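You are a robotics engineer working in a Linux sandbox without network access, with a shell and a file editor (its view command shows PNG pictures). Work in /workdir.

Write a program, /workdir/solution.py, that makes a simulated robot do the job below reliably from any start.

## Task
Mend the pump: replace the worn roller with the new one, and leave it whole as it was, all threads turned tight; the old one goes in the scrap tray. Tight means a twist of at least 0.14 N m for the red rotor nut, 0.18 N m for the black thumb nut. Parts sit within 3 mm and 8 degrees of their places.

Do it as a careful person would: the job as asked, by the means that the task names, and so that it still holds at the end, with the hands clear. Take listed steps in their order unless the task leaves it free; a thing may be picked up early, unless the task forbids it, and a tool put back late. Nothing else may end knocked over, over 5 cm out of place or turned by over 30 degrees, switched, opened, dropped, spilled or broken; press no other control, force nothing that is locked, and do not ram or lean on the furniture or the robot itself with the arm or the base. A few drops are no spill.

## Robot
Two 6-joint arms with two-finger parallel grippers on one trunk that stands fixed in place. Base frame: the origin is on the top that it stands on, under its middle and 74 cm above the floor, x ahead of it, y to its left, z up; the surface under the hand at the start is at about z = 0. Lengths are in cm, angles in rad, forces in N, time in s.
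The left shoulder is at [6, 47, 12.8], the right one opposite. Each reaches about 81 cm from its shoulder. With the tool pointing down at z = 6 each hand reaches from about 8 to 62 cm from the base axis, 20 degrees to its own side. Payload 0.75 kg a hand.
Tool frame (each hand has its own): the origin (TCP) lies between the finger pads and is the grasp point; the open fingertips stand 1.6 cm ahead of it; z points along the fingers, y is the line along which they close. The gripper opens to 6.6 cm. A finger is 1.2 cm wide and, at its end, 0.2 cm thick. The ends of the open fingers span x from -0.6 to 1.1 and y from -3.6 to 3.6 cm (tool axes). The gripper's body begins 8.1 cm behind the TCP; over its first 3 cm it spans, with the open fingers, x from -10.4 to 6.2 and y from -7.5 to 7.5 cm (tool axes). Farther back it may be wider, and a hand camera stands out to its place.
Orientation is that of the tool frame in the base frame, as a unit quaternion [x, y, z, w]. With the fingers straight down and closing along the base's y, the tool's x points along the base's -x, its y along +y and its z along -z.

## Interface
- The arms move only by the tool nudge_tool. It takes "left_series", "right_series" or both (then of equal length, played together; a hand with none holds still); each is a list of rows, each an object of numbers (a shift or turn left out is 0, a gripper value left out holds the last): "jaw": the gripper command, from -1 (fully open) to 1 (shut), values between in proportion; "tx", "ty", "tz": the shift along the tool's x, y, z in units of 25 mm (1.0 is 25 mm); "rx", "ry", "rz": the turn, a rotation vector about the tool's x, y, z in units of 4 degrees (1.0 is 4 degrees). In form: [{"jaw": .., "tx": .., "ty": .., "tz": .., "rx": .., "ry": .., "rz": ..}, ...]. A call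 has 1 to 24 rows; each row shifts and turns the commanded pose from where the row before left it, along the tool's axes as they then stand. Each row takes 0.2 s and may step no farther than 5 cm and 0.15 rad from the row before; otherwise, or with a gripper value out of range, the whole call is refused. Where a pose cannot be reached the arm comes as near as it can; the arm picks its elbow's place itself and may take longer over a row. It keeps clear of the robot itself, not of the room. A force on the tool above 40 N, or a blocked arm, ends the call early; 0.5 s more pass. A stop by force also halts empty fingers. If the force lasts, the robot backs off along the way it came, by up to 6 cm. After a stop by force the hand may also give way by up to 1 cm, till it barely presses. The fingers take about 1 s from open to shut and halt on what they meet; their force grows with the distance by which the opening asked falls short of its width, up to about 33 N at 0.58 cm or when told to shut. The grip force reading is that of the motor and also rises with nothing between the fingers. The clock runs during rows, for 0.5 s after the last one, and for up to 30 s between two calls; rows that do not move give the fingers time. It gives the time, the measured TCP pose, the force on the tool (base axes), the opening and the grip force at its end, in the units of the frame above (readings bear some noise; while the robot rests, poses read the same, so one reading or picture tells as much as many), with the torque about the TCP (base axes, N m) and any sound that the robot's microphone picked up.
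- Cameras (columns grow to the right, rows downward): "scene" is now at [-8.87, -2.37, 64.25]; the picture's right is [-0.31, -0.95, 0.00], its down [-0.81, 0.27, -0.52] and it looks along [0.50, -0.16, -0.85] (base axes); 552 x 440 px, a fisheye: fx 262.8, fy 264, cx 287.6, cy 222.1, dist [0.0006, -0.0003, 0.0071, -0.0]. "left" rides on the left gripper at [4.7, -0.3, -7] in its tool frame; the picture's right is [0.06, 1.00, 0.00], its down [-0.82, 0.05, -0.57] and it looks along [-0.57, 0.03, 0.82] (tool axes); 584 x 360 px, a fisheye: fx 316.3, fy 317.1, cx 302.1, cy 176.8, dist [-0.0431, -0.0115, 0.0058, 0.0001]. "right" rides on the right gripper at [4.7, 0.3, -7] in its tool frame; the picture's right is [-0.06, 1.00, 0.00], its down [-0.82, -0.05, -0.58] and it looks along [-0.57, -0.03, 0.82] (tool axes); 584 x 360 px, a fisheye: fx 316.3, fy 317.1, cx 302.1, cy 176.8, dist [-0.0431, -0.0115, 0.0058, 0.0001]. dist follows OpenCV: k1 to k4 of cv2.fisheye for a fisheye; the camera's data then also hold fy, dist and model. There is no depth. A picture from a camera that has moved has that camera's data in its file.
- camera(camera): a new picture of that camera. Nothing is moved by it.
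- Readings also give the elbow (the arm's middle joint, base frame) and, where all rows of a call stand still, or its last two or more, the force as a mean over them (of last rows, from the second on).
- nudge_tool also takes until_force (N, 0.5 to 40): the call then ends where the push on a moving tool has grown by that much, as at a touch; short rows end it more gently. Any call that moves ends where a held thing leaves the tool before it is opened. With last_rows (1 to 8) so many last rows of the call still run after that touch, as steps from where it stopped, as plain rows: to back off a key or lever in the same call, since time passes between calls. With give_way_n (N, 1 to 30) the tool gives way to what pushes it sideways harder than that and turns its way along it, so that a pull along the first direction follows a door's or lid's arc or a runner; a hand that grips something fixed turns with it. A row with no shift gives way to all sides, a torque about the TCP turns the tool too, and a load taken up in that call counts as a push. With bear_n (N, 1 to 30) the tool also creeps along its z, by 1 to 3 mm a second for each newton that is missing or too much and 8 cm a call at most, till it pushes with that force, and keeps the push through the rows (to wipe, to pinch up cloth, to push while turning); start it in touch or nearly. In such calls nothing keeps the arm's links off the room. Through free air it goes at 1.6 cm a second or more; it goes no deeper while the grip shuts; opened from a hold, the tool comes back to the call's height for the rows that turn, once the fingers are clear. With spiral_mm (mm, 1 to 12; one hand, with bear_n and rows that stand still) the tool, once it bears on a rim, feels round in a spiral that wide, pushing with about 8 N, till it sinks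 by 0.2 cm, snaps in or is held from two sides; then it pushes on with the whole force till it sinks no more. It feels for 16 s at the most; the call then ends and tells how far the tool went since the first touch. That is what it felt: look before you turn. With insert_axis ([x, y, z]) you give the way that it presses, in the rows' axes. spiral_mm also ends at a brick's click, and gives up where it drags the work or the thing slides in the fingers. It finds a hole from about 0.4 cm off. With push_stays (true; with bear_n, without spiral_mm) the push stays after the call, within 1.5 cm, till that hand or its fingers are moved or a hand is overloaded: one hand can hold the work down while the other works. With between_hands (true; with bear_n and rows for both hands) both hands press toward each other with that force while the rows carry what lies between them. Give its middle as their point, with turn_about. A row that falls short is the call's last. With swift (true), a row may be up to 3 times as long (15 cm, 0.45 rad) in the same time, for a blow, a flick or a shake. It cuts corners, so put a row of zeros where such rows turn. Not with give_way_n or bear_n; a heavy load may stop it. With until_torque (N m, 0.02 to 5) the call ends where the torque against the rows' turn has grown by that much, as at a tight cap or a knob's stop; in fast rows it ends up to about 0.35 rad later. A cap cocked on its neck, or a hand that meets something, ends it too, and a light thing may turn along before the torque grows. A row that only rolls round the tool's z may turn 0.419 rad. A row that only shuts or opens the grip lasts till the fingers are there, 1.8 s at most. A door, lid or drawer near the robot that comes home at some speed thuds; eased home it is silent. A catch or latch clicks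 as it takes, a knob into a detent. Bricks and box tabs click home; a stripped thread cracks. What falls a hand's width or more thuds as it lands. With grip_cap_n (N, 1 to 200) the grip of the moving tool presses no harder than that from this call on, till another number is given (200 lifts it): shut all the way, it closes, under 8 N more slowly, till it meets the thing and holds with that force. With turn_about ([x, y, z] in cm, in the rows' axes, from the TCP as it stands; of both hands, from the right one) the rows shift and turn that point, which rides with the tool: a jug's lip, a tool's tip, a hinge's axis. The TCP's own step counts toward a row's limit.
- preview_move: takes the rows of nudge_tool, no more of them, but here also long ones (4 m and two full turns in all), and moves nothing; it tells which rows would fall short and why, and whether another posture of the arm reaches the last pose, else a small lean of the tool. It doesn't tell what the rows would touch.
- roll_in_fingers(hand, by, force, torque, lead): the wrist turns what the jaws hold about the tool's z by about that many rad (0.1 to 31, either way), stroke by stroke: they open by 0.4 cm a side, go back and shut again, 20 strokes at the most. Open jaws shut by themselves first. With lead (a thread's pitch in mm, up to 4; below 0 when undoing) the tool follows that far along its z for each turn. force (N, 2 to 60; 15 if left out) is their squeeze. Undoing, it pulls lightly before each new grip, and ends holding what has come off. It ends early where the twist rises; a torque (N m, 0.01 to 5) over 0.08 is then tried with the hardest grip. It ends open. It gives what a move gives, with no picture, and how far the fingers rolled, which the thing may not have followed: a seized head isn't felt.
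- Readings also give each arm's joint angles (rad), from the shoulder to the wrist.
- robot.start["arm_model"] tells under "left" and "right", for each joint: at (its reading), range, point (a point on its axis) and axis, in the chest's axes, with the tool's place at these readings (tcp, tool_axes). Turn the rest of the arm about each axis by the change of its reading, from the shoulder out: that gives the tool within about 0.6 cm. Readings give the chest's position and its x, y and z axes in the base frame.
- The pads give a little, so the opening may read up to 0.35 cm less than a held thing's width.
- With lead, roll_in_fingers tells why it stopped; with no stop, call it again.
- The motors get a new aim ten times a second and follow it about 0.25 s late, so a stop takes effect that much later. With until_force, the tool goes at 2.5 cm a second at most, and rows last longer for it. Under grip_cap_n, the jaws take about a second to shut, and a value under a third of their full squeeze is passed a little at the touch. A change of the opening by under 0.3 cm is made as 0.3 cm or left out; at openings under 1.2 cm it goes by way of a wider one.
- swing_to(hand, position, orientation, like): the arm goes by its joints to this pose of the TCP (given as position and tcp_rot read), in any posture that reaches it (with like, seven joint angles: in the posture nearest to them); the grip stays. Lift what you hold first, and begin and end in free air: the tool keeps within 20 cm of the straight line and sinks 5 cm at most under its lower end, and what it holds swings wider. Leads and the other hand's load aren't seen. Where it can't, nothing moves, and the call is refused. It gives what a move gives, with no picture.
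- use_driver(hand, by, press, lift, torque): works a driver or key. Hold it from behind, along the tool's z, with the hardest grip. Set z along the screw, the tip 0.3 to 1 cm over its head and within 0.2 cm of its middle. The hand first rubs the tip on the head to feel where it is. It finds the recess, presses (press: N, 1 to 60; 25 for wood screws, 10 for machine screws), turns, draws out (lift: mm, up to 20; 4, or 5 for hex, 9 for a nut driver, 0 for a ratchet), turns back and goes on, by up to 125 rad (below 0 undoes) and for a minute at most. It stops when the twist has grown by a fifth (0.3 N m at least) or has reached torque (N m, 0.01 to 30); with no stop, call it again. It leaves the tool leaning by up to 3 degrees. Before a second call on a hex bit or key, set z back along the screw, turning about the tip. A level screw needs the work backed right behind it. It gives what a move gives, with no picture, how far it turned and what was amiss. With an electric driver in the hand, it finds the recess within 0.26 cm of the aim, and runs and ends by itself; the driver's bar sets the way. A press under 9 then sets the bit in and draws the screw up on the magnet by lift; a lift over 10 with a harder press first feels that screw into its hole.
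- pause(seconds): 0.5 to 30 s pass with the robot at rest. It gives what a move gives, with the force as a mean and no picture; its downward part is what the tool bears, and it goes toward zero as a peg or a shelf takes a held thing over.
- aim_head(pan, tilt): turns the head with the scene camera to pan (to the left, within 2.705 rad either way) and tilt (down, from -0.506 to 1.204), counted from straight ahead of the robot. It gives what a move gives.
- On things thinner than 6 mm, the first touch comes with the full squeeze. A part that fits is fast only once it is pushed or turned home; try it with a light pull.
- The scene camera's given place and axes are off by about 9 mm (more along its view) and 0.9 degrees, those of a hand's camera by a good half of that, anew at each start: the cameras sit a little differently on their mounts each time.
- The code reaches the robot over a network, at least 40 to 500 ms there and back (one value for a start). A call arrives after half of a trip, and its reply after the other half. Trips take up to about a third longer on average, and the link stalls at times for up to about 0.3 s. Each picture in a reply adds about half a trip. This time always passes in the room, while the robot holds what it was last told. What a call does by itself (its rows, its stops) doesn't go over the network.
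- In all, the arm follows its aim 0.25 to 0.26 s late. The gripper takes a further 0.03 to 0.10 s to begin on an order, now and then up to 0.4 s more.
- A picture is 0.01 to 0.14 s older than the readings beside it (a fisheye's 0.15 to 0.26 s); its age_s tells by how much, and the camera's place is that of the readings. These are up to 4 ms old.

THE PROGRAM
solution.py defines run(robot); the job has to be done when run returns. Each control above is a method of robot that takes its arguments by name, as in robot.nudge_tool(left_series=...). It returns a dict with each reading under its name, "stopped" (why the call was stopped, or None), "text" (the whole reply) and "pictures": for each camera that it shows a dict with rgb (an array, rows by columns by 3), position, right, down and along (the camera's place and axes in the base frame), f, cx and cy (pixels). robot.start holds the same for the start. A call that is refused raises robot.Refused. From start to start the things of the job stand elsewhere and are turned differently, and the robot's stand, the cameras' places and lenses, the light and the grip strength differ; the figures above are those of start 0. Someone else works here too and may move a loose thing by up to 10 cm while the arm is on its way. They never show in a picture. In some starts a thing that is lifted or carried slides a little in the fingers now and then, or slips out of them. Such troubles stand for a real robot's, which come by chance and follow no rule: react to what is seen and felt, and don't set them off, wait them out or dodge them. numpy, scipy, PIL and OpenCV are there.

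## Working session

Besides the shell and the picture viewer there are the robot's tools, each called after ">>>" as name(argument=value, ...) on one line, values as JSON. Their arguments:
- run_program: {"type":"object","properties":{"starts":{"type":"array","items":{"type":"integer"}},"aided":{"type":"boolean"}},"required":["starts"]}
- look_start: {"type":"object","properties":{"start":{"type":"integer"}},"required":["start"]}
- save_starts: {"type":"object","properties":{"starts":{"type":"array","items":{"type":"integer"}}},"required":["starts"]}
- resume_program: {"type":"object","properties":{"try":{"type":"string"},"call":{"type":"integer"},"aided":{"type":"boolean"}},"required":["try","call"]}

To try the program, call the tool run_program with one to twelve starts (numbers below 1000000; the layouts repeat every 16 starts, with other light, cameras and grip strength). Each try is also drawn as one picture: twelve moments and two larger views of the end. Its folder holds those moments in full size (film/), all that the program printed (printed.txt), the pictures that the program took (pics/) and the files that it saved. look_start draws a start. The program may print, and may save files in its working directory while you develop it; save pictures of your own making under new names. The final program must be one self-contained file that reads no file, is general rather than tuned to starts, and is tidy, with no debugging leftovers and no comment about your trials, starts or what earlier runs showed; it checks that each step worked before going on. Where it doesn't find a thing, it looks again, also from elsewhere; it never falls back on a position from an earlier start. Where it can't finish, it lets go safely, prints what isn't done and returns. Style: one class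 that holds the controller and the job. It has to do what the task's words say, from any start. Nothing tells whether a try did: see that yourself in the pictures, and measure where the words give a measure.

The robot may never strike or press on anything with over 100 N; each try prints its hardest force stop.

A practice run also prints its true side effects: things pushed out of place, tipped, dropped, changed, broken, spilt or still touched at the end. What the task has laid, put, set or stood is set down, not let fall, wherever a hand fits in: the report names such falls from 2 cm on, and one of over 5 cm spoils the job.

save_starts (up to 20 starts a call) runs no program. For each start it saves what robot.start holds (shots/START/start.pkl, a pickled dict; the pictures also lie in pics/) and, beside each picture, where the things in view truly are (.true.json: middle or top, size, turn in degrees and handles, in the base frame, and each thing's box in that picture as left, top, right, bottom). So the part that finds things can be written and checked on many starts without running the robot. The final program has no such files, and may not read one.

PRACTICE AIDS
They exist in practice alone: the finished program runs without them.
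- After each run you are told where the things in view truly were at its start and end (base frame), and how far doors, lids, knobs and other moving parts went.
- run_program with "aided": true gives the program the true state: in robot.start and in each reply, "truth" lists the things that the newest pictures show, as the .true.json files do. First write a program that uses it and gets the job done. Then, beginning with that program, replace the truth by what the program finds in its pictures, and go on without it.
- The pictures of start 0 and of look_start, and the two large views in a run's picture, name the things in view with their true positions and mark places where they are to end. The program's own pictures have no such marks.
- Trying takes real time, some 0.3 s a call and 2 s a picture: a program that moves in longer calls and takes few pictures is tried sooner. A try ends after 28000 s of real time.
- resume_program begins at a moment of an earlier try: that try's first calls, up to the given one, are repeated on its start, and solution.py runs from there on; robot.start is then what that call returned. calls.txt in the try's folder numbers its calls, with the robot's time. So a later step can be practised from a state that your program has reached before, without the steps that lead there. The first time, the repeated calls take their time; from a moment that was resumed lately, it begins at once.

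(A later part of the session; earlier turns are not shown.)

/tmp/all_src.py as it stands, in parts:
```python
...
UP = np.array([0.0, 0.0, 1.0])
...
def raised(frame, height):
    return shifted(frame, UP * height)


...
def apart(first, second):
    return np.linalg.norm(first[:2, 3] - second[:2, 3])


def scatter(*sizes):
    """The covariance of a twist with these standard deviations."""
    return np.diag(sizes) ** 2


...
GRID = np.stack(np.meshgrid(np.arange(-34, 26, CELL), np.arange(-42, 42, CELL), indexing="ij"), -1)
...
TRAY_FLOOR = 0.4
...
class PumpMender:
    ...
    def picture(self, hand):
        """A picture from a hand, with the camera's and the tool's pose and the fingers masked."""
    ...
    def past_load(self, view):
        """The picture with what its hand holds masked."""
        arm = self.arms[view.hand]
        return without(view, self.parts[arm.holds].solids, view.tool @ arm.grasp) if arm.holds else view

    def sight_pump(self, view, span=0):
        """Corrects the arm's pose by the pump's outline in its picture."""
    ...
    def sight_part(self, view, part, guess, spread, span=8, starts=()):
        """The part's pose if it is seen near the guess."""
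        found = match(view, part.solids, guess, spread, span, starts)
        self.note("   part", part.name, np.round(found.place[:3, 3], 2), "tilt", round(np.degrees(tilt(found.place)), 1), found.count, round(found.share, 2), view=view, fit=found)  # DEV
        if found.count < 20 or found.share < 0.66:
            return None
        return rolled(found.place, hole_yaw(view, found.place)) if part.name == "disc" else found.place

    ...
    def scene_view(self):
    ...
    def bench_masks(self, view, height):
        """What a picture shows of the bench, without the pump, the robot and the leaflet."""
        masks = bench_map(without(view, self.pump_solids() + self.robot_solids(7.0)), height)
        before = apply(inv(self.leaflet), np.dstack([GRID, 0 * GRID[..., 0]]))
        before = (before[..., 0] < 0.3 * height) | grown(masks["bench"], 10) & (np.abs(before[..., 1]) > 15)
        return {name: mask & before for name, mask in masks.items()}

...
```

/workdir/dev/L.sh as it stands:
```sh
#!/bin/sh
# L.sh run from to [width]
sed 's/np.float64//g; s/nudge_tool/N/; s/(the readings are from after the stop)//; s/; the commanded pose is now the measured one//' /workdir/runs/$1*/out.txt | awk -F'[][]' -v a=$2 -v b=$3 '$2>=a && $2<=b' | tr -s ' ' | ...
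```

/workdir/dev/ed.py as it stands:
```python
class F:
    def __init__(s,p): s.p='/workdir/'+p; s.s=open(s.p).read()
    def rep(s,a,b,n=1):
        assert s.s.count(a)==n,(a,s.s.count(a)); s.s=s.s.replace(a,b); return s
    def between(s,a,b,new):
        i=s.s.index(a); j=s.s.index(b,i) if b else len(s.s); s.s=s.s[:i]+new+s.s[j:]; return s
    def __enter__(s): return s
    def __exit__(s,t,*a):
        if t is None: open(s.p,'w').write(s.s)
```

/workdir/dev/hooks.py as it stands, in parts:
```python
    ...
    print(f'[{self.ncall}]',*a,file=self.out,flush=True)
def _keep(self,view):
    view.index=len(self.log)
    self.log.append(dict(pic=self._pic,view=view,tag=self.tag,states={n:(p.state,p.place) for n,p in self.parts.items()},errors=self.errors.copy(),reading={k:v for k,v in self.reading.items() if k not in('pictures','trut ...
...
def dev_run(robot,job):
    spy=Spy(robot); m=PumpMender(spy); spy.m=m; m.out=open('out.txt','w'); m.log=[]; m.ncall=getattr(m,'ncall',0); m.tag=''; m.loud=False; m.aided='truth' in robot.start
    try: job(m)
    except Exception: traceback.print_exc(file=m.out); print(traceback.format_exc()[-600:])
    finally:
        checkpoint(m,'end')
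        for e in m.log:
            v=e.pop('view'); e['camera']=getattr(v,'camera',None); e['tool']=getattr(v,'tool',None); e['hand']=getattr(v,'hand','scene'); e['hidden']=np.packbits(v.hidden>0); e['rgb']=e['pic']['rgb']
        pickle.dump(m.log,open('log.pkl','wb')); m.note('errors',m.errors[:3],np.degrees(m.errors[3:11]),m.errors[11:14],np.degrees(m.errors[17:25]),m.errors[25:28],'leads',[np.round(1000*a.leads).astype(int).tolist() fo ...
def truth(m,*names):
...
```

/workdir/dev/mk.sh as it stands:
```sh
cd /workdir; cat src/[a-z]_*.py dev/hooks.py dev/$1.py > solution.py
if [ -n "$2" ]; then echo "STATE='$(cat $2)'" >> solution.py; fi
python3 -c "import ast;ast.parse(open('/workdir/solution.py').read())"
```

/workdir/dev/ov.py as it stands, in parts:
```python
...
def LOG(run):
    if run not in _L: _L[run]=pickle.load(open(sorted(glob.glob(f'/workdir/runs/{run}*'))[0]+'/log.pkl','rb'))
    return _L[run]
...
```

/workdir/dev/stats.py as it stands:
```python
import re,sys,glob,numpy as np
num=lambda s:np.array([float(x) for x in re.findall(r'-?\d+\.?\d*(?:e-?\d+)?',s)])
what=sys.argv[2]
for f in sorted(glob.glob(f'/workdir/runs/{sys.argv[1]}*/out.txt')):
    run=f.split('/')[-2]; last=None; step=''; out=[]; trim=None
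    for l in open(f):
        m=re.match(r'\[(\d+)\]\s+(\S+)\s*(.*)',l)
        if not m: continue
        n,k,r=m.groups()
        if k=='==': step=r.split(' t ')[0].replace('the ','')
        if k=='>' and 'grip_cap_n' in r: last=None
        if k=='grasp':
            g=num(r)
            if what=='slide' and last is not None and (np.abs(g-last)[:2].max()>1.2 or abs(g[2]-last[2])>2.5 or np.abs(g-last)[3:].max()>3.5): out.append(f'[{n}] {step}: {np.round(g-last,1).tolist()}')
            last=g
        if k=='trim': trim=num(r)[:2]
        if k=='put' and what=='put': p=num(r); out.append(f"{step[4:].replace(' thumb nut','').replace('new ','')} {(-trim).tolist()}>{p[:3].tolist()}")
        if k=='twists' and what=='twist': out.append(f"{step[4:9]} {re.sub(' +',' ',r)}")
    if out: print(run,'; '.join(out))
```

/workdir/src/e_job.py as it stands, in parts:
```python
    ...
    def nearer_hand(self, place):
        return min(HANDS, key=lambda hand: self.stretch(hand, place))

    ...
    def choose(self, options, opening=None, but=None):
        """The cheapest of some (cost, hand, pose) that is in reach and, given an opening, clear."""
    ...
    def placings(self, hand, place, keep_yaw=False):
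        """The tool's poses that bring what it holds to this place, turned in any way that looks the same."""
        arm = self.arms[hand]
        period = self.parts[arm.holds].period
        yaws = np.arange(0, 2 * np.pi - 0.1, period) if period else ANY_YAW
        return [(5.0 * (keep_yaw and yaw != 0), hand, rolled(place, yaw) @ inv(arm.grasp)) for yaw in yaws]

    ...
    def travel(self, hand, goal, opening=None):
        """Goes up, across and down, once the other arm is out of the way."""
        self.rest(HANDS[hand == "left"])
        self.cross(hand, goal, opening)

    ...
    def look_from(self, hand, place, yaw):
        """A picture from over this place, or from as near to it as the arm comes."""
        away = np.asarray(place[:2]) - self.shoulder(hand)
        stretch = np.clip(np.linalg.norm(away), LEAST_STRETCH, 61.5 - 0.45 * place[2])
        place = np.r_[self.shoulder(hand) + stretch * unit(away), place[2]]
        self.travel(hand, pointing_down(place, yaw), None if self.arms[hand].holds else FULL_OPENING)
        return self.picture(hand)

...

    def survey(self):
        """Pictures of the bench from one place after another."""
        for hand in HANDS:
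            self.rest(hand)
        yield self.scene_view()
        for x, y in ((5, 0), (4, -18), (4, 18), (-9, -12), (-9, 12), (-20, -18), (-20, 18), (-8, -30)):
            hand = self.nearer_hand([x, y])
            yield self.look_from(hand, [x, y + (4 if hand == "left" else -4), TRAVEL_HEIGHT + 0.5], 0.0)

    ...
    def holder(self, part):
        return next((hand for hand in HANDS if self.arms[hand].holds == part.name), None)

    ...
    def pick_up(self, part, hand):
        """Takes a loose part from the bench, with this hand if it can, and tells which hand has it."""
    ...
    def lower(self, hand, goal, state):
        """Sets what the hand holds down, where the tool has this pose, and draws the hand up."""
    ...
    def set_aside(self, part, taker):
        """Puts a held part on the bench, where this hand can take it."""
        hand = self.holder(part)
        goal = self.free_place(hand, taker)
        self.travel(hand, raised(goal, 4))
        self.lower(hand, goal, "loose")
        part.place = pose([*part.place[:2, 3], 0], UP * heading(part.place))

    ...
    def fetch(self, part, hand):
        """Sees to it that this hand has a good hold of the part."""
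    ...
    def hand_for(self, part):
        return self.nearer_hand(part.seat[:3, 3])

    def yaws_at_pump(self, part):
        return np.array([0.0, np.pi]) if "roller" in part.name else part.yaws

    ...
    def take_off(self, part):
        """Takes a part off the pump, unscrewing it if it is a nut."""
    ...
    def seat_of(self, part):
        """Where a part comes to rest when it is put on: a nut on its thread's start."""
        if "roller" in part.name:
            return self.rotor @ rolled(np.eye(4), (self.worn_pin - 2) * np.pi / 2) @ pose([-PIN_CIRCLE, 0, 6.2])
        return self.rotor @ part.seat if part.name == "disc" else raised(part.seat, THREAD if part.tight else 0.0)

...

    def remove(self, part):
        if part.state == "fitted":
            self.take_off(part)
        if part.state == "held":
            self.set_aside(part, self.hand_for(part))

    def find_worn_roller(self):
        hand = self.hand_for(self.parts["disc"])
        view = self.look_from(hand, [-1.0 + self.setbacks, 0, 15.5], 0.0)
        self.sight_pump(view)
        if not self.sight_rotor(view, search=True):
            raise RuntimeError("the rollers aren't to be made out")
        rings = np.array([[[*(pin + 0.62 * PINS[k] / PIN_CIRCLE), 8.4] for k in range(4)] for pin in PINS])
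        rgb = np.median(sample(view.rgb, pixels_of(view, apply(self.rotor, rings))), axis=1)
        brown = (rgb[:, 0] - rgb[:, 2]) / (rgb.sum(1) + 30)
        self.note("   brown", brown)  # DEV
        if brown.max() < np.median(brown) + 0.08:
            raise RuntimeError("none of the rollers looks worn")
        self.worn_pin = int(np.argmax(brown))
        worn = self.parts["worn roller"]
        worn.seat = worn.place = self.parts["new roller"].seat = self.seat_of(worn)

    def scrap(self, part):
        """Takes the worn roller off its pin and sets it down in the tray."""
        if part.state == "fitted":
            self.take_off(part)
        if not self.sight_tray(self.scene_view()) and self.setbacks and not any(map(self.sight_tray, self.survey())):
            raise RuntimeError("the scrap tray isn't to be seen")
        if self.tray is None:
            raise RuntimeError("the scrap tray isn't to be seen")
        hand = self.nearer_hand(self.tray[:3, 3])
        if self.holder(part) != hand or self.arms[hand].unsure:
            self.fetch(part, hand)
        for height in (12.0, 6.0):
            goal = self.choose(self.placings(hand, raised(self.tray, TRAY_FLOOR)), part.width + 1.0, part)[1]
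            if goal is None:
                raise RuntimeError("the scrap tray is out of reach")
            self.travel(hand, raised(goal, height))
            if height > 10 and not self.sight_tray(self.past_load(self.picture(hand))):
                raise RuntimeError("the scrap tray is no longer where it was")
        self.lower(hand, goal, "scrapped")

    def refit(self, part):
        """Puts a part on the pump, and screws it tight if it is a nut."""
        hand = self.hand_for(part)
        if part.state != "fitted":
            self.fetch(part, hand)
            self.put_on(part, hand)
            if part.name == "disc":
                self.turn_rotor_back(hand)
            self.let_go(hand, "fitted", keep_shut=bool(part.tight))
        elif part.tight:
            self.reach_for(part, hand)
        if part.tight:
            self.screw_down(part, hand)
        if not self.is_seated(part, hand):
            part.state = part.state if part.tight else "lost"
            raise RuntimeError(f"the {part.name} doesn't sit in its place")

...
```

```bash
cd /workdir/dev; python3 - <<'E'
from ed import F
with F('src/e_job.py') as f:
    f.between('    def remove(self','    def find_worn_roller','''    def is_on_pump(self, part):
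        """Looks whether a part that has gone astray sits on its pin, and notes it if so."""
        hand, seat = self.hand_for(part), self.seat_of(part)
        if part.place is not None and apart(part.place, seat) < 3:
            yaw = self.yaws_at_pump(part)[0] if part.period else 0.0
            view = self.look_from(hand, seat[:3, 3] + UP * (part.grip + 4), yaw)
            self.sight_pump(view)
            place = self.sight_part(view, part, seat, scatter(0.15, 0.15, 0.4, 0.03, 0.03, 0.03))
            if place is not None and apart(place, seat) < 0.4 and -0.9 < place[2, 3] - seat[2, 3] < 0.4:
                part.state, part.place = "fitted", place
        return part.state == "fitted"

    def remove(self, part):
        if part.state == "fitted" or part.state == "lost" and self.is_on_pump(part):
            self.take_off(part)
        if part.state == "lost":
            self.pick_up(part, self.hand_for(part))
        if part.state == "held":
            self.set_aside(part, self.hand_for(part))

''')
    f.between('    def scrap(self','    def refit','''    def is_over_tray(self, hand):
        """Whether the hand's camera sees the tray's colours all round the place where its middle should be."""
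        masks = self.bench_masks(self.past_load(self.picture(hand)), TRAY_FLOOR)
        near = masks["seen"] & (np.linalg.norm(GRID - self.tray[:2, 3], axis=-1) < 2.8)
        inside = (masks["yellow"] | masks["amber"] | masks["brown"])[near]
        self.note("   over tray", near.sum(), inside.sum())  # DEV
        return inside.sum() > max(0.9 * near.sum(), 80)

    def scrap(self, part):
        """Takes the worn roller off its pin and sets it down in the tray."""
        if part.state == "fitted" or part.state == "lost" and self.is_on_pump(part):
            self.take_off(part)
        if not any(map(self.sight_tray, self.survey(at_once=not self.setbacks))):
            raise RuntimeError("the scrap tray isn't to be seen")
        hand = self.nearer_hand(self.tray[:3, 3])
        if self.holder(part) != hand or self.arms[hand].unsure:
            self.fetch(part, hand)
        goal = self.choose(self.placings(hand, raised(self.tray, TRAY_FLOOR)), part.width + 1.0, part)[1]
        if goal is None:
            raise RuntimeError("the scrap tray is out of reach")
        self.travel(hand, raised(goal, 7))
        if not self.is_over_tray(hand):
            raise RuntimeError("the scrap tray is no longer where it was")
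        self.lower(hand, goal, "scrapped")
        if self.sight_part(self.picture(hand), part, part.place, scatter(0.5, 0.5, 0.3, 0.02, 0.02, 0.1), 14) is None:
            self.note("!! not seen in the tray")  # DEV

''')
    f.rep('''        if part.state != "fitted":
            self.fetch(part, hand)''','''        if part.state == "lost":
            self.is_on_pump(part)
        if part.state != "fitted":
            self.fetch(part, hand)''')
    f.rep('''    def survey(self):
        """Pictures of the bench from one place after another."""
''','''    def survey(self, at_once=False):
        """Pictures of the bench from one place after another; the first may be taken with the arms as they are."""
        if at_once:
            yield self.scene_view()
''')
E
cd ..; sh dev/mk.sh e1
```

```text
(no output)
```

>>> run_program(starts=[17,19,22,23,24,25,27,28,29,30,31,26], aided=true)

```text
start 17: the simulator could not run this start; take another

start 19: the simulator could not run this start; take another

start 22: the program ran to its end; ended at 794 s after 405 calls; force stops 0; side effects: none; picture: runs/020_start22/film.png
truly, at the start (base frame, cm): steel rotor middle [34.7, -7.0, 7.3], turned -90.0 degrees; roller middle [35.9, -21.9, 1.1], turned -122.0 degrees; roller middle [36.6, -7.0, 7.3], turned -90.0 degrees; roller middle [34.7, -5.1, 7.3], turned -90.0 degrees; blue rotor disc middle [34.7, -7.0, 8.9], turned -90.0 degrees; amber pump guard middle [34.7, -7.0, 11.7], turned -90.0 degrees; black thumb nut middle [34.7, -1.0, 13.0], turned -90.0 degrees; black thumb nut middle [34.7, -13.0, 13.0], turned -90.0 degrees; worn roller middle [32.8, -7.0, 7.3], turned -90.0 degrees; scrap tray top [40.6, -34.6, 0.4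], turned -84.0 degrees; yellow piston middle [37.2, 39.8, 4.0], turned 90.0 degrees; filling nozzle middle [32.2, 39.8, 3.4], turned 90.0 degrees; red piston middle [37.2, 35.0, 4.0], turned 90.0 degrees; filling nozzle middle [32.2, 35.0, 3.4], turned 90.0 degrees; green piston middle [37.2, 30.2, 4.0], turned 90.0 degrees; leaflet middle [58.6, 59.0, 13.3], turned -90.0 degrees
truly, at the end (base frame, cm): steel rotor middle [34.7, -7.0, 7.3], turned -90.0 degrees; roller middle [32.8, -6.9, 7.3], turned -60.0 degrees; blue rotor disc middle [34.7, -7.0, 8.9], turned -89.0 degrees; amber pump guard middle [34.7, -7.0, 11.7], turned -90.0 degrees; black thumb nut middle [34.7, -1.0, 13.0], turned 50.0 degrees; black thumb nut middle [34.7, -13.0, 13.0], turned -24.0 degrees; worn roller middle [40.9, -34.4, 1.5], turned -168.0 degrees; scrap tray top [40.6, -34.6, 0.4], turned -84.0 degrees; green piston middle [37.2, 30.2, 4.0], turned 90.0 degrees; red piston middle [37.2, 35.0, 4.0], turned 90.0 degrees; filling nozzle middle [32.2, 39.8, 3.4], turned 90.0 degrees; yellow piston middle [37.2, 39.8, 4.0], turned 90.0 degrees; grey parts block middle [34.7, 35.0, 1.4], turned -90.0 degrees; scrap tray middle [40.6, -34.6, 1.4], turned -84.0 degrees; purple nozzle cap middle [24.7, 35.0, 0.8], turned 90.0 degrees; purple nozzle cap middle [24.7, 46.0, 0.8], turned 90.0 degrees
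fit the guard: the guard is no longer where it was
fit the left thumb nut: the left thumb nut didn't go on
fit the left thumb nut: the fingers slipped off the left thumb nut
The pump is mended.

start 23: the simulator could not run this start; take another

start 24: the simulator could not run this start; take another

start 25: the program ran to its end; ended at 808 s after 397 calls; force stops 0; side effects: none; picture: runs/020_start25/film.png
truly, at the start (base frame, cm): steel rotor middle [34.7, -2.0, 7.3], turned -90.0 degrees; roller middle [39.6, -13.8, 1.1], turned 142.0 degrees; blue rotor disc middle [34.7, -2.0, 8.9], turned -90.0 degrees; amber pump guard middle [34.7, -2.0, 11.7], turned -90.0 degrees; black thumb nut middle [34.7, 4.0, 13.0], turned -90.0 degrees; black thumb nut middle [34.7, -8.0, 13.0], turned -90.0 degrees; worn roller middle [32.8, -2.0, 7.3], turned -90.0 degrees; scrap tray top [35.0, -26.4, 0.4], turned -133.0 degrees; leaflet middle [54.6, 5.9, 13.3], turned -83.0 degrees; scrap tray middle [35.0, -26.4, 1.4], turned -133.0 degrees; filling nozzle middle [32.2, 35.2, 3.4], turned 90.0 degrees; green piston middle [37.2, 35.2, 4.0], turned 90.0 degrees; filling nozzle middle [32.2, 40.0, 3.4], turned 90.0 degrees; red piston middle [37.2, 40.0, 4.0], turned 90.0 degrees; grey parts block middle [34.7, 40.0, 1.4], turned -90.0 degrees; purple nozzle cap middle [24.7, 40.0, 0.8], turned 90.0 degrees
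truly, at the end (base frame, cm): steel rotor middle [34.7, -2.0, 7.3], turned -91.0 degrees; roller middle [32.8, -1.9, 7.3], turned -170.0 degrees; roller middle [34.6, -3.9, 7.3], turned -91.0 degrees; blue rotor disc middle [34.7, -1.9, 8.9], turned -91.0 degrees; amber pump guard middle [34.7, -2.0, 11.7], turned -90.0 degrees; black thumb nut middle [34.7, 4.0, 13.0], turned -127.0 degrees; black thumb nut middle [34.7, -8.0, 13.0], turned 87.0 degrees; worn roller middle [35.1, -26.2, 1.5], turned -136.0 degrees; scrap tray top [35.0, -26.4, 0.4], turned -133.0 degrees; filling nozzle middle [32.2, 35.2, 3.4], turned 90.0 degrees; green piston middle [37.2, 35.2, 4.0], turned 90.0 degrees; filling nozzle middle [32.2, 40.0, 3.4], turned 90.0 degrees; red piston middle [37.2, 40.0, 4.0], turned 90.0 degrees; filling nozzle middle [32.2, 44.8, 3.4], turned 90.0 degrees; yellow piston middle [37.2, 44.8, 4.0], turned 90.0 degrees; grey parts block middle [34.7, 40.0, 1.4], turned -90.0 degrees
fit the guard: the guard slipped out of the fingers
The pump is mended.

start 27: the program ran to its end; ended at 943 s after 438 calls; force stops 0; side effects: none; picture: runs/020_start27/film.png
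truly, at the start (base frame, cm): steel rotor middle [34.7, 3.0, 7.3], turned -90.0 degrees; roller middle [39.3, 18.7, 1.1], turned 130.0 degrees; blue rotor disc middle [34.7, 3.0, 8.9], turned -90.0 degrees; amber pump guard middle [34.7, 3.0, 11.7], turned -90.0 degrees; black thumb nut middle [34.7, 9.0, 13.0], turned -90.0 degrees; black thumb nut middle [34.7, -3.0, 13.0], turned -90.0 degrees; worn roller middle [32.8, 3.0, 7.3], turned -90.0 degrees; scrap tray top [21.2, -13.4, 0.4], turned 123.0 degrees; scrap tray middle [21.2, -13.4, 1.4], turned 123.0 degrees; leaflet middle [54.0, -8.2, 13.3], turned -82.0 degrees; filling nozzle middle [32.2, 40.2, 3.4], turned 90.0 degrees; green piston middle [37.2, 40.2, 4.0], turned 90.0 degrees; yellow pump cylinder middle [-2.3, -13.5, 2.8], turned -86.0 degrees; filling nozzle middle [32.2, 45.0, 3.4], turned 90.0 degrees; red piston middle [37.2, 45.0, 4.0], turned 90.0 degrees; purple nozzle cap middle [24.7, 45.0, 0.8], turned 90.0 degrees
truly, at the end (base frame, cm): steel rotor middle [34.7, 3.0, 7.3], turned -89.0 degrees; roller middle [32.8, 2.9, 7.3], turned -109.0 degrees; roller middle [34.7, 1.1, 7.3], turned -89.0 degrees; blue rotor disc middle [34.7, 3.0, 8.9], turned -89.0 degrees; amber pump guard middle [34.7, 3.1, 11.7], turned -90.0 degrees; black thumb nut middle [34.7, 9.0, 13.0], turned 61.0 degrees; black thumb nut middle [34.7, -3.0, 13.0], turned -121.0 degrees; worn roller middle [21.5, -13.3, 1.5], turned -178.0 degrees; scrap tray top [21.2, -13.4, 0.4], turned 123.0 degrees; filling nozzle middle [32.2, 40.2, 3.4], turned 90.0 degrees; green piston middle [37.2, 40.2, 4.0], turned 90.0 degrees; filling nozzle middle [32.2, 45.0, 3.4], turned 90.0 degrees; red piston middle [37.2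, 45.0, 4.0], turned 90.0 degrees; grey parts block middle [34.7, 45.0, 1.4], turned -90.0 degrees; filling nozzle middle [32.2, 49.8, 3.4], turned 90.0 degrees; yellow piston middle [37.2, 49.8, 4.0], turned 90.0 degrees
fit the new roller: the new roller is no longer where it was
The pump is mended.

start 28: the program ran to its end; ended at 753 s after 391 calls; force stops 0; side effects: none; picture: runs/020_start28/film.png
truly, at the start (base frame, cm): steel rotor middle [29.7, -2.0, 7.3], turned -90.0 degrees; roller middle [29.0, -16.5, 1.1], turned -167.0 degrees; blue rotor disc middle [29.7, -2.0, 8.9], turned -90.0 degrees; amber pump guard middle [29.7, -2.0, 11.7], turned -90.0 degrees; black thumb nut middle [29.7, 4.0, 13.0], turned -90.0 degrees; black thumb nut middle [29.7, -8.0, 13.0], turned -90.0 degrees; scrap tray top [23.1, -26.8, 0.4], turned -12.0 degrees; leaflet middle [49.8, -13.3, 13.3], turned -83.0 degrees; scrap tray middle [23.1, -26.8, 1.4], turned -12.0 degrees; filling nozzle middle [27.2, 35.2, 3.4], turned 90.0 degrees; green piston middle [32.2, 35.2, 4.0], turned 90.0 degrees; filling nozzle middle [27.2, 40.0, 3.4], turned 90.0 degrees; red piston middle [32.2, 40.0, 4.0], turned 90.0 degrees; grey parts block middle [29.7, 40.0, 1.4], turned -90.0 degrees
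truly, at the end (base frame, cm): steel rotor middle [29.7, -2.0, 7.3], turned -88.0 degrees; roller middle [27.9, -2.0, 7.3], turned -90.0 degrees; blue rotor disc middle [29.7, -2.0, 8.9], turned -88.0 degrees; amber pump guard middle [29.8, -2.0, 11.7], turned -90.0 degrees; black thumb nut middle [29.7, 4.0, 13.0], turned 100.0 degrees; black thumb nut middle [29.7, -8.0, 13.0], turned 61.0 degrees; worn roller middle [23.4, -26.7, 1.5], turned -61.0 degrees; scrap tray top [23.1, -26.8, 0.4], turned -12.0 degrees; green piston middle [32.2, 35.2, 4.0], turned 90.0 degrees; filling nozzle middle [27.2, 35.2, 3.4], turned 90.0 degrees; red piston middle [32.2, 40.0, 4.0], turned 90.0 degrees; filling nozzle middle [27.2, 40.0, 3.4], turned 90.0 degrees; yellow piston middle [32.2, 44.8, 4.0], turned 90.0 degrees; filling nozzle middle [27.2, 44.8, 3.4], turned 90.0 degrees; grey parts block middle [29.7, 40.0, 1.4], turned -90.0 degrees; scrap tray middle [23.1, -26.8, 1.4], turned -12.0 degrees
The pump is mended.

start 29: the program ran to its end; ended at 1065 s after 573 calls; force stops 0; side effects: none; picture: runs/020_start29/film.png
truly, at the start (base frame, cm): steel rotor middle [34.7, 3.0, 7.3], turned -90.0 degrees; roller middle [44.5, 2.1, 1.1], turned 138.0 degrees; blue rotor disc middle [34.7, 3.0, 8.9], turned -90.0 degrees; amber pump guard middle [34.7, 3.0, 11.7], turned -90.0 degrees; black thumb nut middle [34.7, 9.0, 13.0], turned -90.0 degrees; black thumb nut middle [34.7, -3.0, 13.0], turned -90.0 degrees; worn roller middle [32.8, 3.0, 7.3], turned -90.0 degrees; scrap tray top [18.3, -7.2, 0.4], turned -68.0 degrees; scrap tray middle [18.3, -7.2, 1.4], turned -68.0 degrees; filling nozzle middle [32.2, 40.2, 3.4],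 turned 90.0 degrees; green piston middle [37.2, 40.2, 4.0], turned 90.0 degrees; filling nozzle middle [32.2, 45.0, 3.4], turned 90.0 degrees; red piston middle [37.2, 45.0, 4.0], turned 90.0 degrees; leaflet middle [58.6, 3.0, 13.3], turned -90.0 degrees; grey parts block middle [34.7, 45.0, 1.4], turned -90.0 degrees; purple nozzle cap middle [24.7, 45.0, 0.8], turned 90.0 degrees
truly, at the end (base frame, cm): steel rotor middle [34.7, 3.0, 7.3], turned -90.0 degrees; roller middle [32.8, 3.0, 7.3], turned 49.0 degrees; roller middle [34.7, 1.1, 7.3], turned -90.0 degrees; blue rotor disc middle [34.8, 3.0, 8.9], turned -90.0 degrees; amber pump guard middle [34.7, 3.0, 11.7], turned -90.0 degrees; black thumb nut middle [34.7, 9.0, 13.0], turned 154.0 degrees; black thumb nut middle [34.7, -3.0, 13.0], turned -117.0 degrees; worn roller middle [18.4, -7.7, 1.5], turned -171.0 degrees; scrap tray top [18.3, -7.2, 0.4], turned -68.0 degrees; filling nozzle middle [32.2, 40.2, 3.4], turned 90.0 degrees; green piston middle [37.2, 40.2, 4.0], turned 90.0 degrees; filling nozzle middle [32.2, 45.0, 3.4], turned 90.0 degrees; red piston middle [37.2, 45.0, 4.0], turned 90.0 degrees; grey parts block middle [34.7, 45.0, 1.4], turned -90.0 degrees; filling nozzle middle [32.2, 49.8, 3.4], turned 90.0 degrees; yellow piston middle [37.2, 49.8, 4.0], turned 90.0 degrees
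fit the rotor nut: the rotor nut is no longer where it was
fit the left thumb nut: the left hand can't fit the left thumb nut as it holds it
The pump is mended.

start 30: the program ran to its end; ended at 996 s after 435 calls; force stops 0; side effects: none; picture: runs/020_start30/film.png
truly, at the start (base frame, cm): steel rotor middle [34.7, -2.0, 7.3], turned -90.0 degrees; roller middle [45.1, 2.3, 1.1], turned -150.0 degrees; blue rotor disc middle [34.7, -2.0, 8.9], turned -90.0 degrees; amber pump guard middle [34.7, -2.0, 11.7], turned -90.0 degrees; black thumb nut middle [34.7, 4.0, 13.0], turned -90.0 degrees; black thumb nut middle [34.7, -8.0, 13.0], turned -90.0 degrees; worn roller middle [32.8, -2.0, 7.3], turned -90.0 degrees; scrap tray top [39.1, -19.8, 0.4], turned 19.0 degrees; scrap tray middle [39.1, -19.8, 1.4], turned 19.0 degrees; filling nozzle middle [32.2, 35.2, 3.4], turned 90.0 degrees; green piston middle [37.2, 35.2, 4.0], turned 90.0 degrees; leaflet middle [58.6, -2.0, 13.3], turned -90.0 degrees; filling nozzle middle [32.2, 40.0, 3.4], turned 90.0 degrees; red piston middle [37.2, 40.0, 4.0], turned 90.0 degrees; purple nozzle cap middle [24.7, 40.0, 0.8], turned 90.0 degrees; grey parts block middle [34.7, 40.0, 1.4], turned -90.0 degrees
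truly, at the end (base frame, cm): steel rotor middle [34.7, -2.0, 7.3], turned -90.0 degrees; roller middle [32.8, -1.9, 7.3], turned -131.0 degrees; roller middle [34.7, -3.9, 7.3], turned -91.0 degrees; blue rotor disc middle [34.7, -2.0, 8.9], turned -89.0 degrees; amber pump guard middle [34.7, -2.0, 11.7], turned -90.0 degrees; black thumb nut middle [34.7, 4.0, 13.0], turned -140.0 degrees; black thumb nut middle [34.7, -8.0, 13.0], turned -177.0 degrees; worn roller middle [39.2, -20.1, 1.5], turned -107.0 degrees; scrap tray top [39.1, -19.8, 0.4], turned 19.0 degrees; filling nozzle middle [32.2, 35.2, 3.4], turned 90.0 degrees; green piston middle [37.2, 35.2, 4.0], turned 90.0 degrees; filling nozzle middle [32.2, 40.0, 3.4], turned 90.0 degrees; red piston middle [37.2, 40.0, 4.0], turned 90.0 degrees; filling nozzle middle [32.2, 44.8, 3.4], turned 90.0 degrees; yellow piston middle [37.2, 44.8, 4.0], turned 90.0 degrees; grey parts block middle [34.7, 40.0, 1.4], turned -90.0 degrees
fit the new roller: the new roller isn't to be found
fit the disc: the disc is no longer where it was
The pump is mended.

start 31: the program ran to its end; ended at 690 s after 421 calls; force stops 0; side effects: pump knob is still touched; picture: runs/020_start31/film.png
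truly, at the start (base frame, cm): steel rotor middle [34.7, 3.0, 7.3], turned -90.0 degrees; roller middle [29.1, -13.8, 1.1], turned 175.0 degrees; blue rotor disc middle [34.7, 3.0, 8.9], turned -90.0 degrees; amber pump guard middle [34.7, 3.0, 11.7], turned -90.0 degrees; black thumb nut middle [34.7, 9.0, 13.0], turned -90.0 degrees; black thumb nut middle [34.7, -3.0, 13.0], turned -90.0 degrees; worn roller middle [32.8, 3.0, 7.3], turned -90.0 degrees; scrap tray top [39.2, -12.8, 0.4], turned -17.0 degrees; scrap tray middle [39.2, -12.8, 1.4], turned -17.0 degrees; leaflet middle [58.6, 3.0, 13.3], turned -90.0 degrees; filling nozzle middle [32.2, 40.2, 3.4], turned 90.0 degrees; yellow pump cylinder middle [-2.3, -13.5, 2.8], turned -86.0 degrees; green piston middle [37.2, 40.2, 4.0], turned 90.0 degrees; filling nozzle middle [32.2, 45.0, 3.4], turned 90.0 degrees; red piston middle [37.2, 45.0, 4.0], turned 90.0 degrees; purple nozzle cap middle [24.7, 45.0, 0.8], turned 90.0 degrees
truly, at the end (base frame, cm): steel rotor middle [34.7, 3.0, 7.3], turned -88.0 degrees; roller middle [32.8, 2.9, 7.3], turned -81.0 degrees; roller middle [34.8, 1.1, 7.3], turned -87.0 degrees; roller middle [36.6, 3.1, 7.3], turned -88.0 degrees; blue rotor disc middle [34.7, 3.0, 8.9], turned -89.0 degrees; amber pump guard middle [20.7, 4.0, 0.4], turned -90.0 degrees; red rotor nut middle [32.9, 32.6, 23.7], turned -2.0 degrees; black thumb nut middle [28.6, 18.0, 0.9], turned 96.0 degrees; black thumb nut middle [23.7, -9.1, 0.9], turned -11.0 degrees; worn roller middle [38.9, -12.9, 1.5], turned 164.0 degrees; scrap tray top [39.2, -12.7, 0.4], turned -17.0 degrees; filling nozzle middle [32.2, 40.2, 3.4], turned 90.0 degrees; green piston middle [37.2, 40.2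, 4.0], turned 90.0 degrees; filling nozzle middle [32.2, 45.0, 3.4], turned 90.0 degrees; red piston middle [37.2, 45.0, 4.0], turned 90.0 degrees; grey parts block middle [34.7, 45.0, 1.4], turned -90.0 degrees
fit the rotor nut: the left hand can't fit the rotor nut as it holds it
fit the rotor nut: the left hand can't fit the rotor nut as it holds it
fit the rotor nut: the left hand can't fit the rotor nut as it holds it
fit the rotor nut: the rotor nut didn't go on
fit the rotor nut: the rotor nut didn't go on
Not done: fit the rotor nut; fit the guard; fit the right thumb nut; fit the left thumb nut

start 26: the simulator could not run this start; take another
```

```bash
cd /workdir; python3 dev/stats.py 020 slide; grep -c 'not seen in' runs/020*/out.txt | tr '\n' ' '; grep -h 'over tray' runs/020*/out.txt | tr '\n' ' '; echo; python3 dev/stats.py 020 put | sed 's/, /,/g' | cut -c1-600
```

```text
020_start22 [217] fit disc 0: [0.4, 0.1, -0.3, -3.9, 1.5]
020_start23 [257] fit disc 0: [1.7, 0.1, -0.6, -0.2, -1.7]
020_start25 [103] take off guard 0: [2.3, 0.2, 0.8, -0.1, 6.6]; [290] fit guard 0: [0.4, 0.0, 6.5, -1.6, 0.2]
020_start28 [312] fit right thumb nut 0: [-2.5, 0.3, -0.6, 0.1, -0.5]
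020_start29 [451] fit left thumb nut 0: [-2.4, 0.4, -0.6, 1.5, -1.2]; [484] fit left thumb nut 1: [-1.2, 0.1, -0.9, 5.4, -0.5]; [490] fit left thumb nut 1: [-1.4, 0.0, -0.7, 1.1, -0.6]; [492] fit left thumb nut 1: [1.1, -0.7, -0.1, -0.8, 3.7]
020_start31 [293] fit rotor nut 0: [-0.8, 0.1, -0.6, 4.3, -0.4]; [324] fit rotor nut 1: [-0.9, 0.1, -0.5, 4.1, -0.4]; [326] fit rotor nut 1: [-1.5, -0.2, -0.3, -1.3, 0.1]; [359] fit rotor nut 2: [-1.7, 0.3, -1.5, 11.8, -1.6]; [416] fit rotor nut 4: [-1.6, 0.2, -1.0, 8.7, -0.6]; [418] fit rotor nut 4: [1.7, -0.2, -0.1, -9.7, 0.5]
runs/020_start17/out.txt:0 runs/020_start19/out.txt:0 runs/020_start22/out.txt:0 runs/020_start23/out.txt:0 runs/020_start24/out.txt:0 runs/020_start25/out.txt:0 runs/020_start26/out.txt:0 runs/020_start27/out.txt:0 runs/020_start28/out.txt:0 runs/020_start29/out.txt:0 runs/020_start30/out.txt:0 runs/020_start31/out.txt:0 [165]    over tray 358 358 [184]    over tray 369 369 [163]    over tray 332 332 [184]    over tray 359 359 [168]    over tray 305 305 [170]    over tray 361 361 [163]    over tray 363 363 [186]    over tray 343 343 [165]    over tray 344 344 [187]    over tray 370 370 [164]    over tray 314 314 [184]    over tray 344 344 
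020_start17 roller 0 [-0.1,0.4]>[-0.6,0.3,19.9]; disc 0 [-1.1,-0.6]>[-1.6,0.1,4.5]; rotor nut 0 [0.4,-0.0]>[-1.5,1.2,0.1]
020_start19 roller 0 [-0.4,-0.1]>[-0.7,0.8,17.0]; disc 0 [0.4,0.4]>[-0.3,0.3,4.1]; rotor nut 0 [-0.3,0.3]>[-0.3,0.1,0.0]
020_start22 roller 0 [-0.1,-0.6]>[-0.6,0.2,20.3]; disc 0 [0.5,-0.0]>[-0.5,-0.9,7.9]; rotor nut 0 [-0.4,-0.1]>[-0.9,-0.3,-0.2]; guard 1 [0.1,-0.7]>[-0.0,0.3,6.7]; right 0 [-0.0,-0.8]>[-0.5,0.1,-0.1]; left 0 [-0.2,0.3]>[0.3,0.7,-0.1]; left 1 [0.2,-0.4]>[0.3,0.6,0.0]
020_start23 roller 0 [-0.3,-0.1]>[0.0,0.3,20.8]; disc 0 [-0.2,0.4]>[-1.2,0.7,3.9]
020_start24 roller 0 [-0.9,-0.0]>[-0.4,0.8,16.7]; disc 0 [0.9,-0.3]>[-0.8,-0.2,5.6]; rotor nut 0 [0.5,0.0]>[0.3,-0.2,-1.1]
020_start25 roller 0 [0.7,-0.1]>[-0.1,-0.1,17.3]; disc 0 [-0.4,-0.4]>[-0.6,-0.3,7.2]; rotor nut 0 [-0.4,0.9]>[-1.0,0.2,-1.2]; right 0 [-0.3,-0.3]>[-0.1,0.8,-0.7]; left 0 [-0.3,-0.1]>[-0.7,-0.1,0.2]
020_start26 roller 1 [0.2,-0.3]>[-0.3,-0.3,17.0]; disc 0 [-0.5,0.2]>[-1.2,0.0,6.6]; rotor nut 0 [0.1,-0.4]>[-0.9,0.6,0.4]
020_start27 roller 1 [-0.1,0.5]>[0.0,-0.2,15.9]; disc 0 [-0.3,0.8]>[-0.3,-0.2,7.0]; rotor nut 0 [-0.2,0.1]>[-0.9,0.8,-1.9]; guard 0 [-0.6,0.2]>[-0.5,0.6,9.2]; right 0 [-0.4,-0.6]>[0.5,-0.6,-0.2]; left 0 [0.0,-0.1]>[-0.2,0.5,-0.8]
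020_start28 roller 0 [0.1,0.5]>[-0.2,1.0,17.0]; disc 0 [0.5,-0.9]>[0.0,-0.5,7.3]; rotor nut 0 [0.3,-0.2]>[-0.9,-0.3,0.8]; guard 0 [0.1,0.6]>[-0.7,0.4,13.2]; right 0 [-0.5,-0.5]>[-2.3,-0.1,1.3]; left 0 [0.7,-0.5]>[0.5,-0.7,0.3]
020_start29 roller 0 [0.1,-0.0]>[-0.6,1.6,12.8]; disc 0 [-1.1,0.3]>[-0.4,1.0,2.5]; rotor nut 1 [-0.4,-0.4]>[-0.7,0.3,0.0]; guard 0 [0.4,-0.1]>[0.3,-0.1,8.6]; right 0 [0.6,-0.7]>[-0.4,0.1,2.4]; right 0 [-0.1,0.6]>[0.4,0.5,-0.2]; left 0 [0.2,-0.0]>[-0.7,0.1,3.1]; left 1 [0.3,-0.4]>[-0.7,-0.1,3.0]; left 1 [0.0,0.5]>[0.5,-0.6,3.4]; left 1 [0.6,0.4]>[-1.0,0.1,0.4]
020_start30 roller 1 [-0.2,-0.2]>[0.1,1.0,20.0]; disc 1 [0.1,0.4]>[-0.4,-0.2,13.9]; rotor nut 0 [0.0,0.1]>[0.2,0.4,-0.4]; guard 0 [-0.7,0.4]>[-1.0,-0.2,9.5]; right 0 [-0.5,-0.5]>[-0.6,0.7,0.4]; left 0 [0.2,0.5]>[-0.8,-0.1,0.3]
020_start31 roller 0 [-0.1,0.7]>[-0.7,-0.7,16.3]; disc 0 [0.5,0.1]>[-0.7,0.5,3.8]; rotor nut 0 [0.2,-0.2]>[-0.4,-0.5,2.9]; rotor nut 0 [-0.5,-0.0]>[-0.8,-0.1,2.6]; rotor nut 0 [0.0,0.5]>[1.8,-0.4,3.3]; rotor nut 1 [0.4,-0.2]>[0.4,-1.0,3.9]; rotor nut 1 [0.5,0.2]>[-0.7,-0.1,2.8]; rotor nut 2 [-0.2,-0.4]>[-0.4,0.3,2.6]; rotor nut 2 [0.1,-0.0]>[0.6,-0.6,2.7]; rotor nut 3 [0.3,-0.1]>[-0.8,0.0,3.3]; rotor nut 3 [0.1,-0.7]>[0.7,-0.6,3.8]; rotor nut 3 [-0.1,-0.5]>[0.3,-0.8,3.9]; rotor nut 3 [0.4,-0.8]>[0.4,0.0,3.5]; rotor nut 4 [0.1,-0.4]>[-0.1,0.2,3.6]; rotor nut 4 [-0.2,0.4]>[-0.7,0.5,2.3]
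```

```bash
cd /workdir; free -m | head -2; nproc; for s in 17 19 23 24 26; do ls -la --time-style=full-iso runs/020_start$s | awk 'NR>3{printf "%s %s; ", $9, substr($7,1,8)}' | cut -c1-100; echo; tail -1 runs/020_start$s/out.txt | cut -c1-150;  grep '==' runs/020_start$s/out.txt | tail -1; done; ls -la runs/020_start22 | head -20; du -sh runs; df -h /workdir | tail -1; sh dev/L.sh 020_start31 280 296 160 | grep -v -E 'learn|local|part'
```

```text
               total        used        free      shared  buff/cache   available
Mem:            3984         355        3375          13         483        3629
2
.link 08:01:55; out.txt 08:01:55; pics 07:48:58; printed.txt 07:48:52; solution.py 07:41:04; state_0

[268]    stroke -0.04 off [-1.7 -0.2 -0.1]
[248] == fit the rotor nut 2 t 516.1
.link 07:49:47; out.txt 07:49:39; pics 07:49:07; printed.txt 07:41:05; solution.py 07:41:04; state_0

[272]    stroke 0.06 off [-0.  -0.3 -1.3]
[244] == fit the rotor nut 0 t 482.2
.link 07:49:58; out.txt 07:49:35; pics 07:49:47; printed.txt 07:41:05; solution.py 07:41:04; state_0

[277]    grasp [ 0.4 -0.  20.2] [-0.2 -0.1]
[268] == fit the rotor nut 0 t 541.9
.link 07:49:43; out.txt 07:49:40; pics 07:49:43; printed.txt 07:41:26; solution.py 07:41:26; state_0

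[290]    trim right [0.9 0.4 3.8] [ 0.3 -0.5  0.1] [  2.7 -19.4 -13.2  -3.6  -8.8   3.4]
[275] == fit the guard 0 t 518.0
.link 08:01:55; out.txt 08:01:55; pics 07:49:04; printed.txt 07:46:49; solution.py 07:41:02; state_0

[275]    stroke 0.03 off [-0.5  0.3  0.2]
[242] == fit the rotor nut 0 t 471.7
total 70200
drwxr-xr-x  4 agent agent     4096 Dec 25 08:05 .
drwxr-xr-x 48 agent agent     4096 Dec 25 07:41 ..
-rw-r--r--  1 agent agent     8729 Jan  1  1970 calls.txt
drwxr-xr-x  2 agent agent     4096 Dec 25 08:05 film
-rw-r--r--  1 agent agent  1231384 Jan  1  1970 film.png
-rw-r--r--  1 agent agent 70174974 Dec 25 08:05 log.pkl
-rw-r--r--  1 agent agent    33145 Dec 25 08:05 out.txt
drwxr-xr-x  2 agent agent    12288 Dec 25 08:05 pics
-rw-r--r--  1 agent agent      194 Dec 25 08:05 printed.txt
-rw-r--r--  1 agent agent    88280 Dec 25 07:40 solution.py
-rw-r--r--  1 agent agent    16964 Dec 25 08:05 state_00.txt
-rw-r--r--  1 agent agent    16908 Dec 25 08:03 state_01.txt
-rw-r--r--  1 agent agent    16808 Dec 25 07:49 state_02.txt
-rw-r--r--  1 agent agent    16740 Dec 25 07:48 state_03.txt
-rw-r--r--  1 agent agent    16608 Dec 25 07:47 state_04.txt
-rw-r--r--  1 agent agent    16564 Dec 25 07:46 state_05.txt
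-rw-r--r--  1 agent agent    16420 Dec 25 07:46 state_06.txt
-rw-r--r--  1 agent agent    16276 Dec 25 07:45 state_07.txt
-rw-r--r--  1 agent agent    16176 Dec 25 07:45 state_08.txt
2.8G	runs
/dev/vda        252G  4.2G   77G   6% /
[280] grasp [-0.7 0.2 21.5] [ 1.7 -0.7]
[280] offset [-0.4 -0.5 2.9] [2.1, -3.8, 16.9]
[280] put [-0.4 -0.5 2.9]
[282] grasp [-0.9 0.3 21.6] [ 2.1 -0.8]
[282] offset [-0.8 0.2 11.9] [-0.5, 0.5, -4.9]
[282] trim left [1. 0.1 0. ] [-0.5 -0.1 -0.1] [ -5.4 -53.1 -6.8 4.7 -4.2 -8.5]
[283] trim left [-1.9 1. -2.8] [0.2 0.7 0.2] [ -5.4 -48.1 -4.8 -2.2 -0.8 -3.5]
[284] trim left [ 0.5 0. -3.5] [-0.1 0.2 0.2] [ -5.4 -46.1 -4.8 3. 2.2 -3.5]
[286] grasp [-1.4 0.3 21.2] [ 4.3 -1. ]
[286] offset [-0.8 -0.1 2.6] [1.6, -1.1, 15.2]
[286] put [-0.8 -0.1 2.6]
[288] grasp [-1.6 0.3 21.3] [ 4.7 -0.9]
[288] offset [-1.3 -0.5 8.3] [7.5, -12.5, 1.7]
[288] trim left [1.9 0.8 0. ] [-0.4 -0.1 0.1] [ -7. -53.5 6.1 2.9 -4.7 -2.5]
[289] trim left [-1.7 0.5 -0.1] [-0.2 0.9 0. ] [ -7. -48.5 -2.9 -2.6 4.2 -0.5]
[290] trim left [ 0.9 -0.4 0.1] [-0.4 0.3 0.2] [ -7. -48.6 -2.9 1.7 1.4 -0.5]
[291] trim left [-0. -0.5 -0.8] [-0.3 0.4 0.2] [ -5. -46.6 -0.9 -1.7 -11.8 -0.5]
[293] grasp [-2.4 0.4 20.7] [ 9. -1.3]
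[293] offset [ 1.8 -0.4 3.3] [3.8, -3.9, 19.2]
[293] put [ 1.8 -0.4 3.3]
[293] !! the left hand can't fit the rotor nut as it holds it
[293] == fit the rotor nut 1 t 502.2
```

```bash
cd /workdir/dev; python3 - <<'E'
from ed import F
with F('dev/hooks.py') as f:
    f.rep('''def _keep(self,view):
''','''def _seal(e):
    if 'view' in e:
        v=e.pop('view'); e['camera']=getattr(v,'camera',None); e['tool']=getattr(v,'tool',None); e['hand']=getattr(v,'hand','scene'); e['hidden']=np.packbits(v.hidden>0); e['rgb']=e['pic']['rgb']
def _keep(self,view):
    for e in self.log[-3:-1]: _seal(e)
''')
    f.between("        for e in m.log:\n            v=e.pop","        pickle.dump(m.log","        for e in m.log: _seal(e)\n")
E
grep -B4 ' put ' ../runs/020_start31/out.txt | grep -E 'part rotor nut|put|learn' | tr -s ' ' | cut -c1-110 | tail -39 | paste - - - | cut -c1-200; python3 - <<'E'
from ov import *
import re
run='020_start31'; L=LOG(run); t=open('/workdir/runs/020_start31/out.txt').read().split('\n')
idx=[]
for k,l in enumerate(t):
    if ' put ' in l:
        for p in t[k-5:k]:
            m=re.search(r'part rotor nut.*#(\d+)',p)
            if m: idx.append(int(m[1]))
for i in idx:
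    print(i,[(np.round(np.array(x['centre'])-[34.7,3,10.8],2).tolist(),x['tilt']) for x in L[i]['truth'] if 'red rotor' in x['name'] and 'centre' in x],[(np.round(np.array(x['centre'])-[34.7,3,8.9],2).tolist(),x['tilt']) for x in L[i]['truth'] if 'disc' in x['name'] and 'centre' in x])
E
```

```text
[233] learn left 34 0.71 maha 3.4 #59	[233] put [-0.7 -0.7 16.3]	[255] learn left 55 0.81 maha 1.1 #68
[255] put [-0.7 0.5 3.8]	[280] learn left 76 0.75 maha 5.3 #76	[280] put [-0.4 -0.5 2.9]
[286] learn left 76 0.74 maha 6.7 #78	[286] put [-0.8 -0.1 2.6]	[293] learn left 78 0.76 maha 10.2 #80
[293] put [ 1.8 -0.4 3.3]	[317] learn left 79 0.77 maha 2.8 #88	[317] put [ 0.4 -1. 3.9]
[324] learn left 72 0.72 maha 2.1 #90	[324] put [-0.7 -0.1 2.8]	[355] learn left 73 0.73 maha 1.6 #99
[355] put [-0.4 0.3 2.6]	[359] learn left 83 0.86 maha 8.2 #101	[359] put [ 0.6 -0.6 2.7]
[383] learn left 81 0.79 maha 1.3 #109	[383] put [-0.8 0. 3.3]	[389] learn left 88 0.85 maha 5.8 #111
[389] put [ 0.7 -0.6 3.8]	[395] learn left 92 0.88 maha 4.5 #113	[395] put [ 0.3 -0.8 3.9]
[402] learn left 88 0.86 maha 2.9 #115	[402] put [0.4 0. 3.5]	[410] learn left 91 0.88 maha 2.5 #118
[410] put [-0.1 0.2 3.6]	[416] learn left 85 0.85 maha 3.6 #120	[416] put [-0.7 0.5 2.3]
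76 [([0.1, -0.1, 0.2], 2)] [([0.0, 0.0, 0.0], 0)]
78 [([0.1, -0.1, 0.2], 3)] [([0.0, 0.0, 0.0], 0)]
80 [([0.4, -0.3, 0.3], 5)] [([0.0, 0.0, 0.0], 0)]
88 [([0.2, -0.2, 0.4], 2)] [([0.0, 0.0, 0.0], 0)]
90 [([0.1, -0.2, 0.2], 5)] [([0.0, 0.0, 0.0], 0)]
99 [([0.1, -0.1, 0.2], 0)] [([0.0, 0.0, 0.0], 0)]
101 [([0.3, -0.4, 0.2], 14)] [([0.0, 0.0, 0.0], 0)]
109 [([0.1, -0.1, 0.3], 1)] [([0.0, 0.0, 0.0], 0)]
111 [([0.3, -0.3, 0.3], 1)] [([0.0, 0.0, 0.0], 0)]
113 [([0.3, -0.3, 0.4], 1)] [([0.0, 0.0, 0.0], 0)]
115 [([0.2, -0.2, 0.4], 1)] [([0.0, 0.0, 0.0], 0)]
118 [([0.2, -0.2, 0.4], 1)] [([0.0, 0.0, 0.0], 0)]
120 [([0.1, -0.3, 0.2], 11)] [([0.0, 0.0, 0.0], 0)]
```

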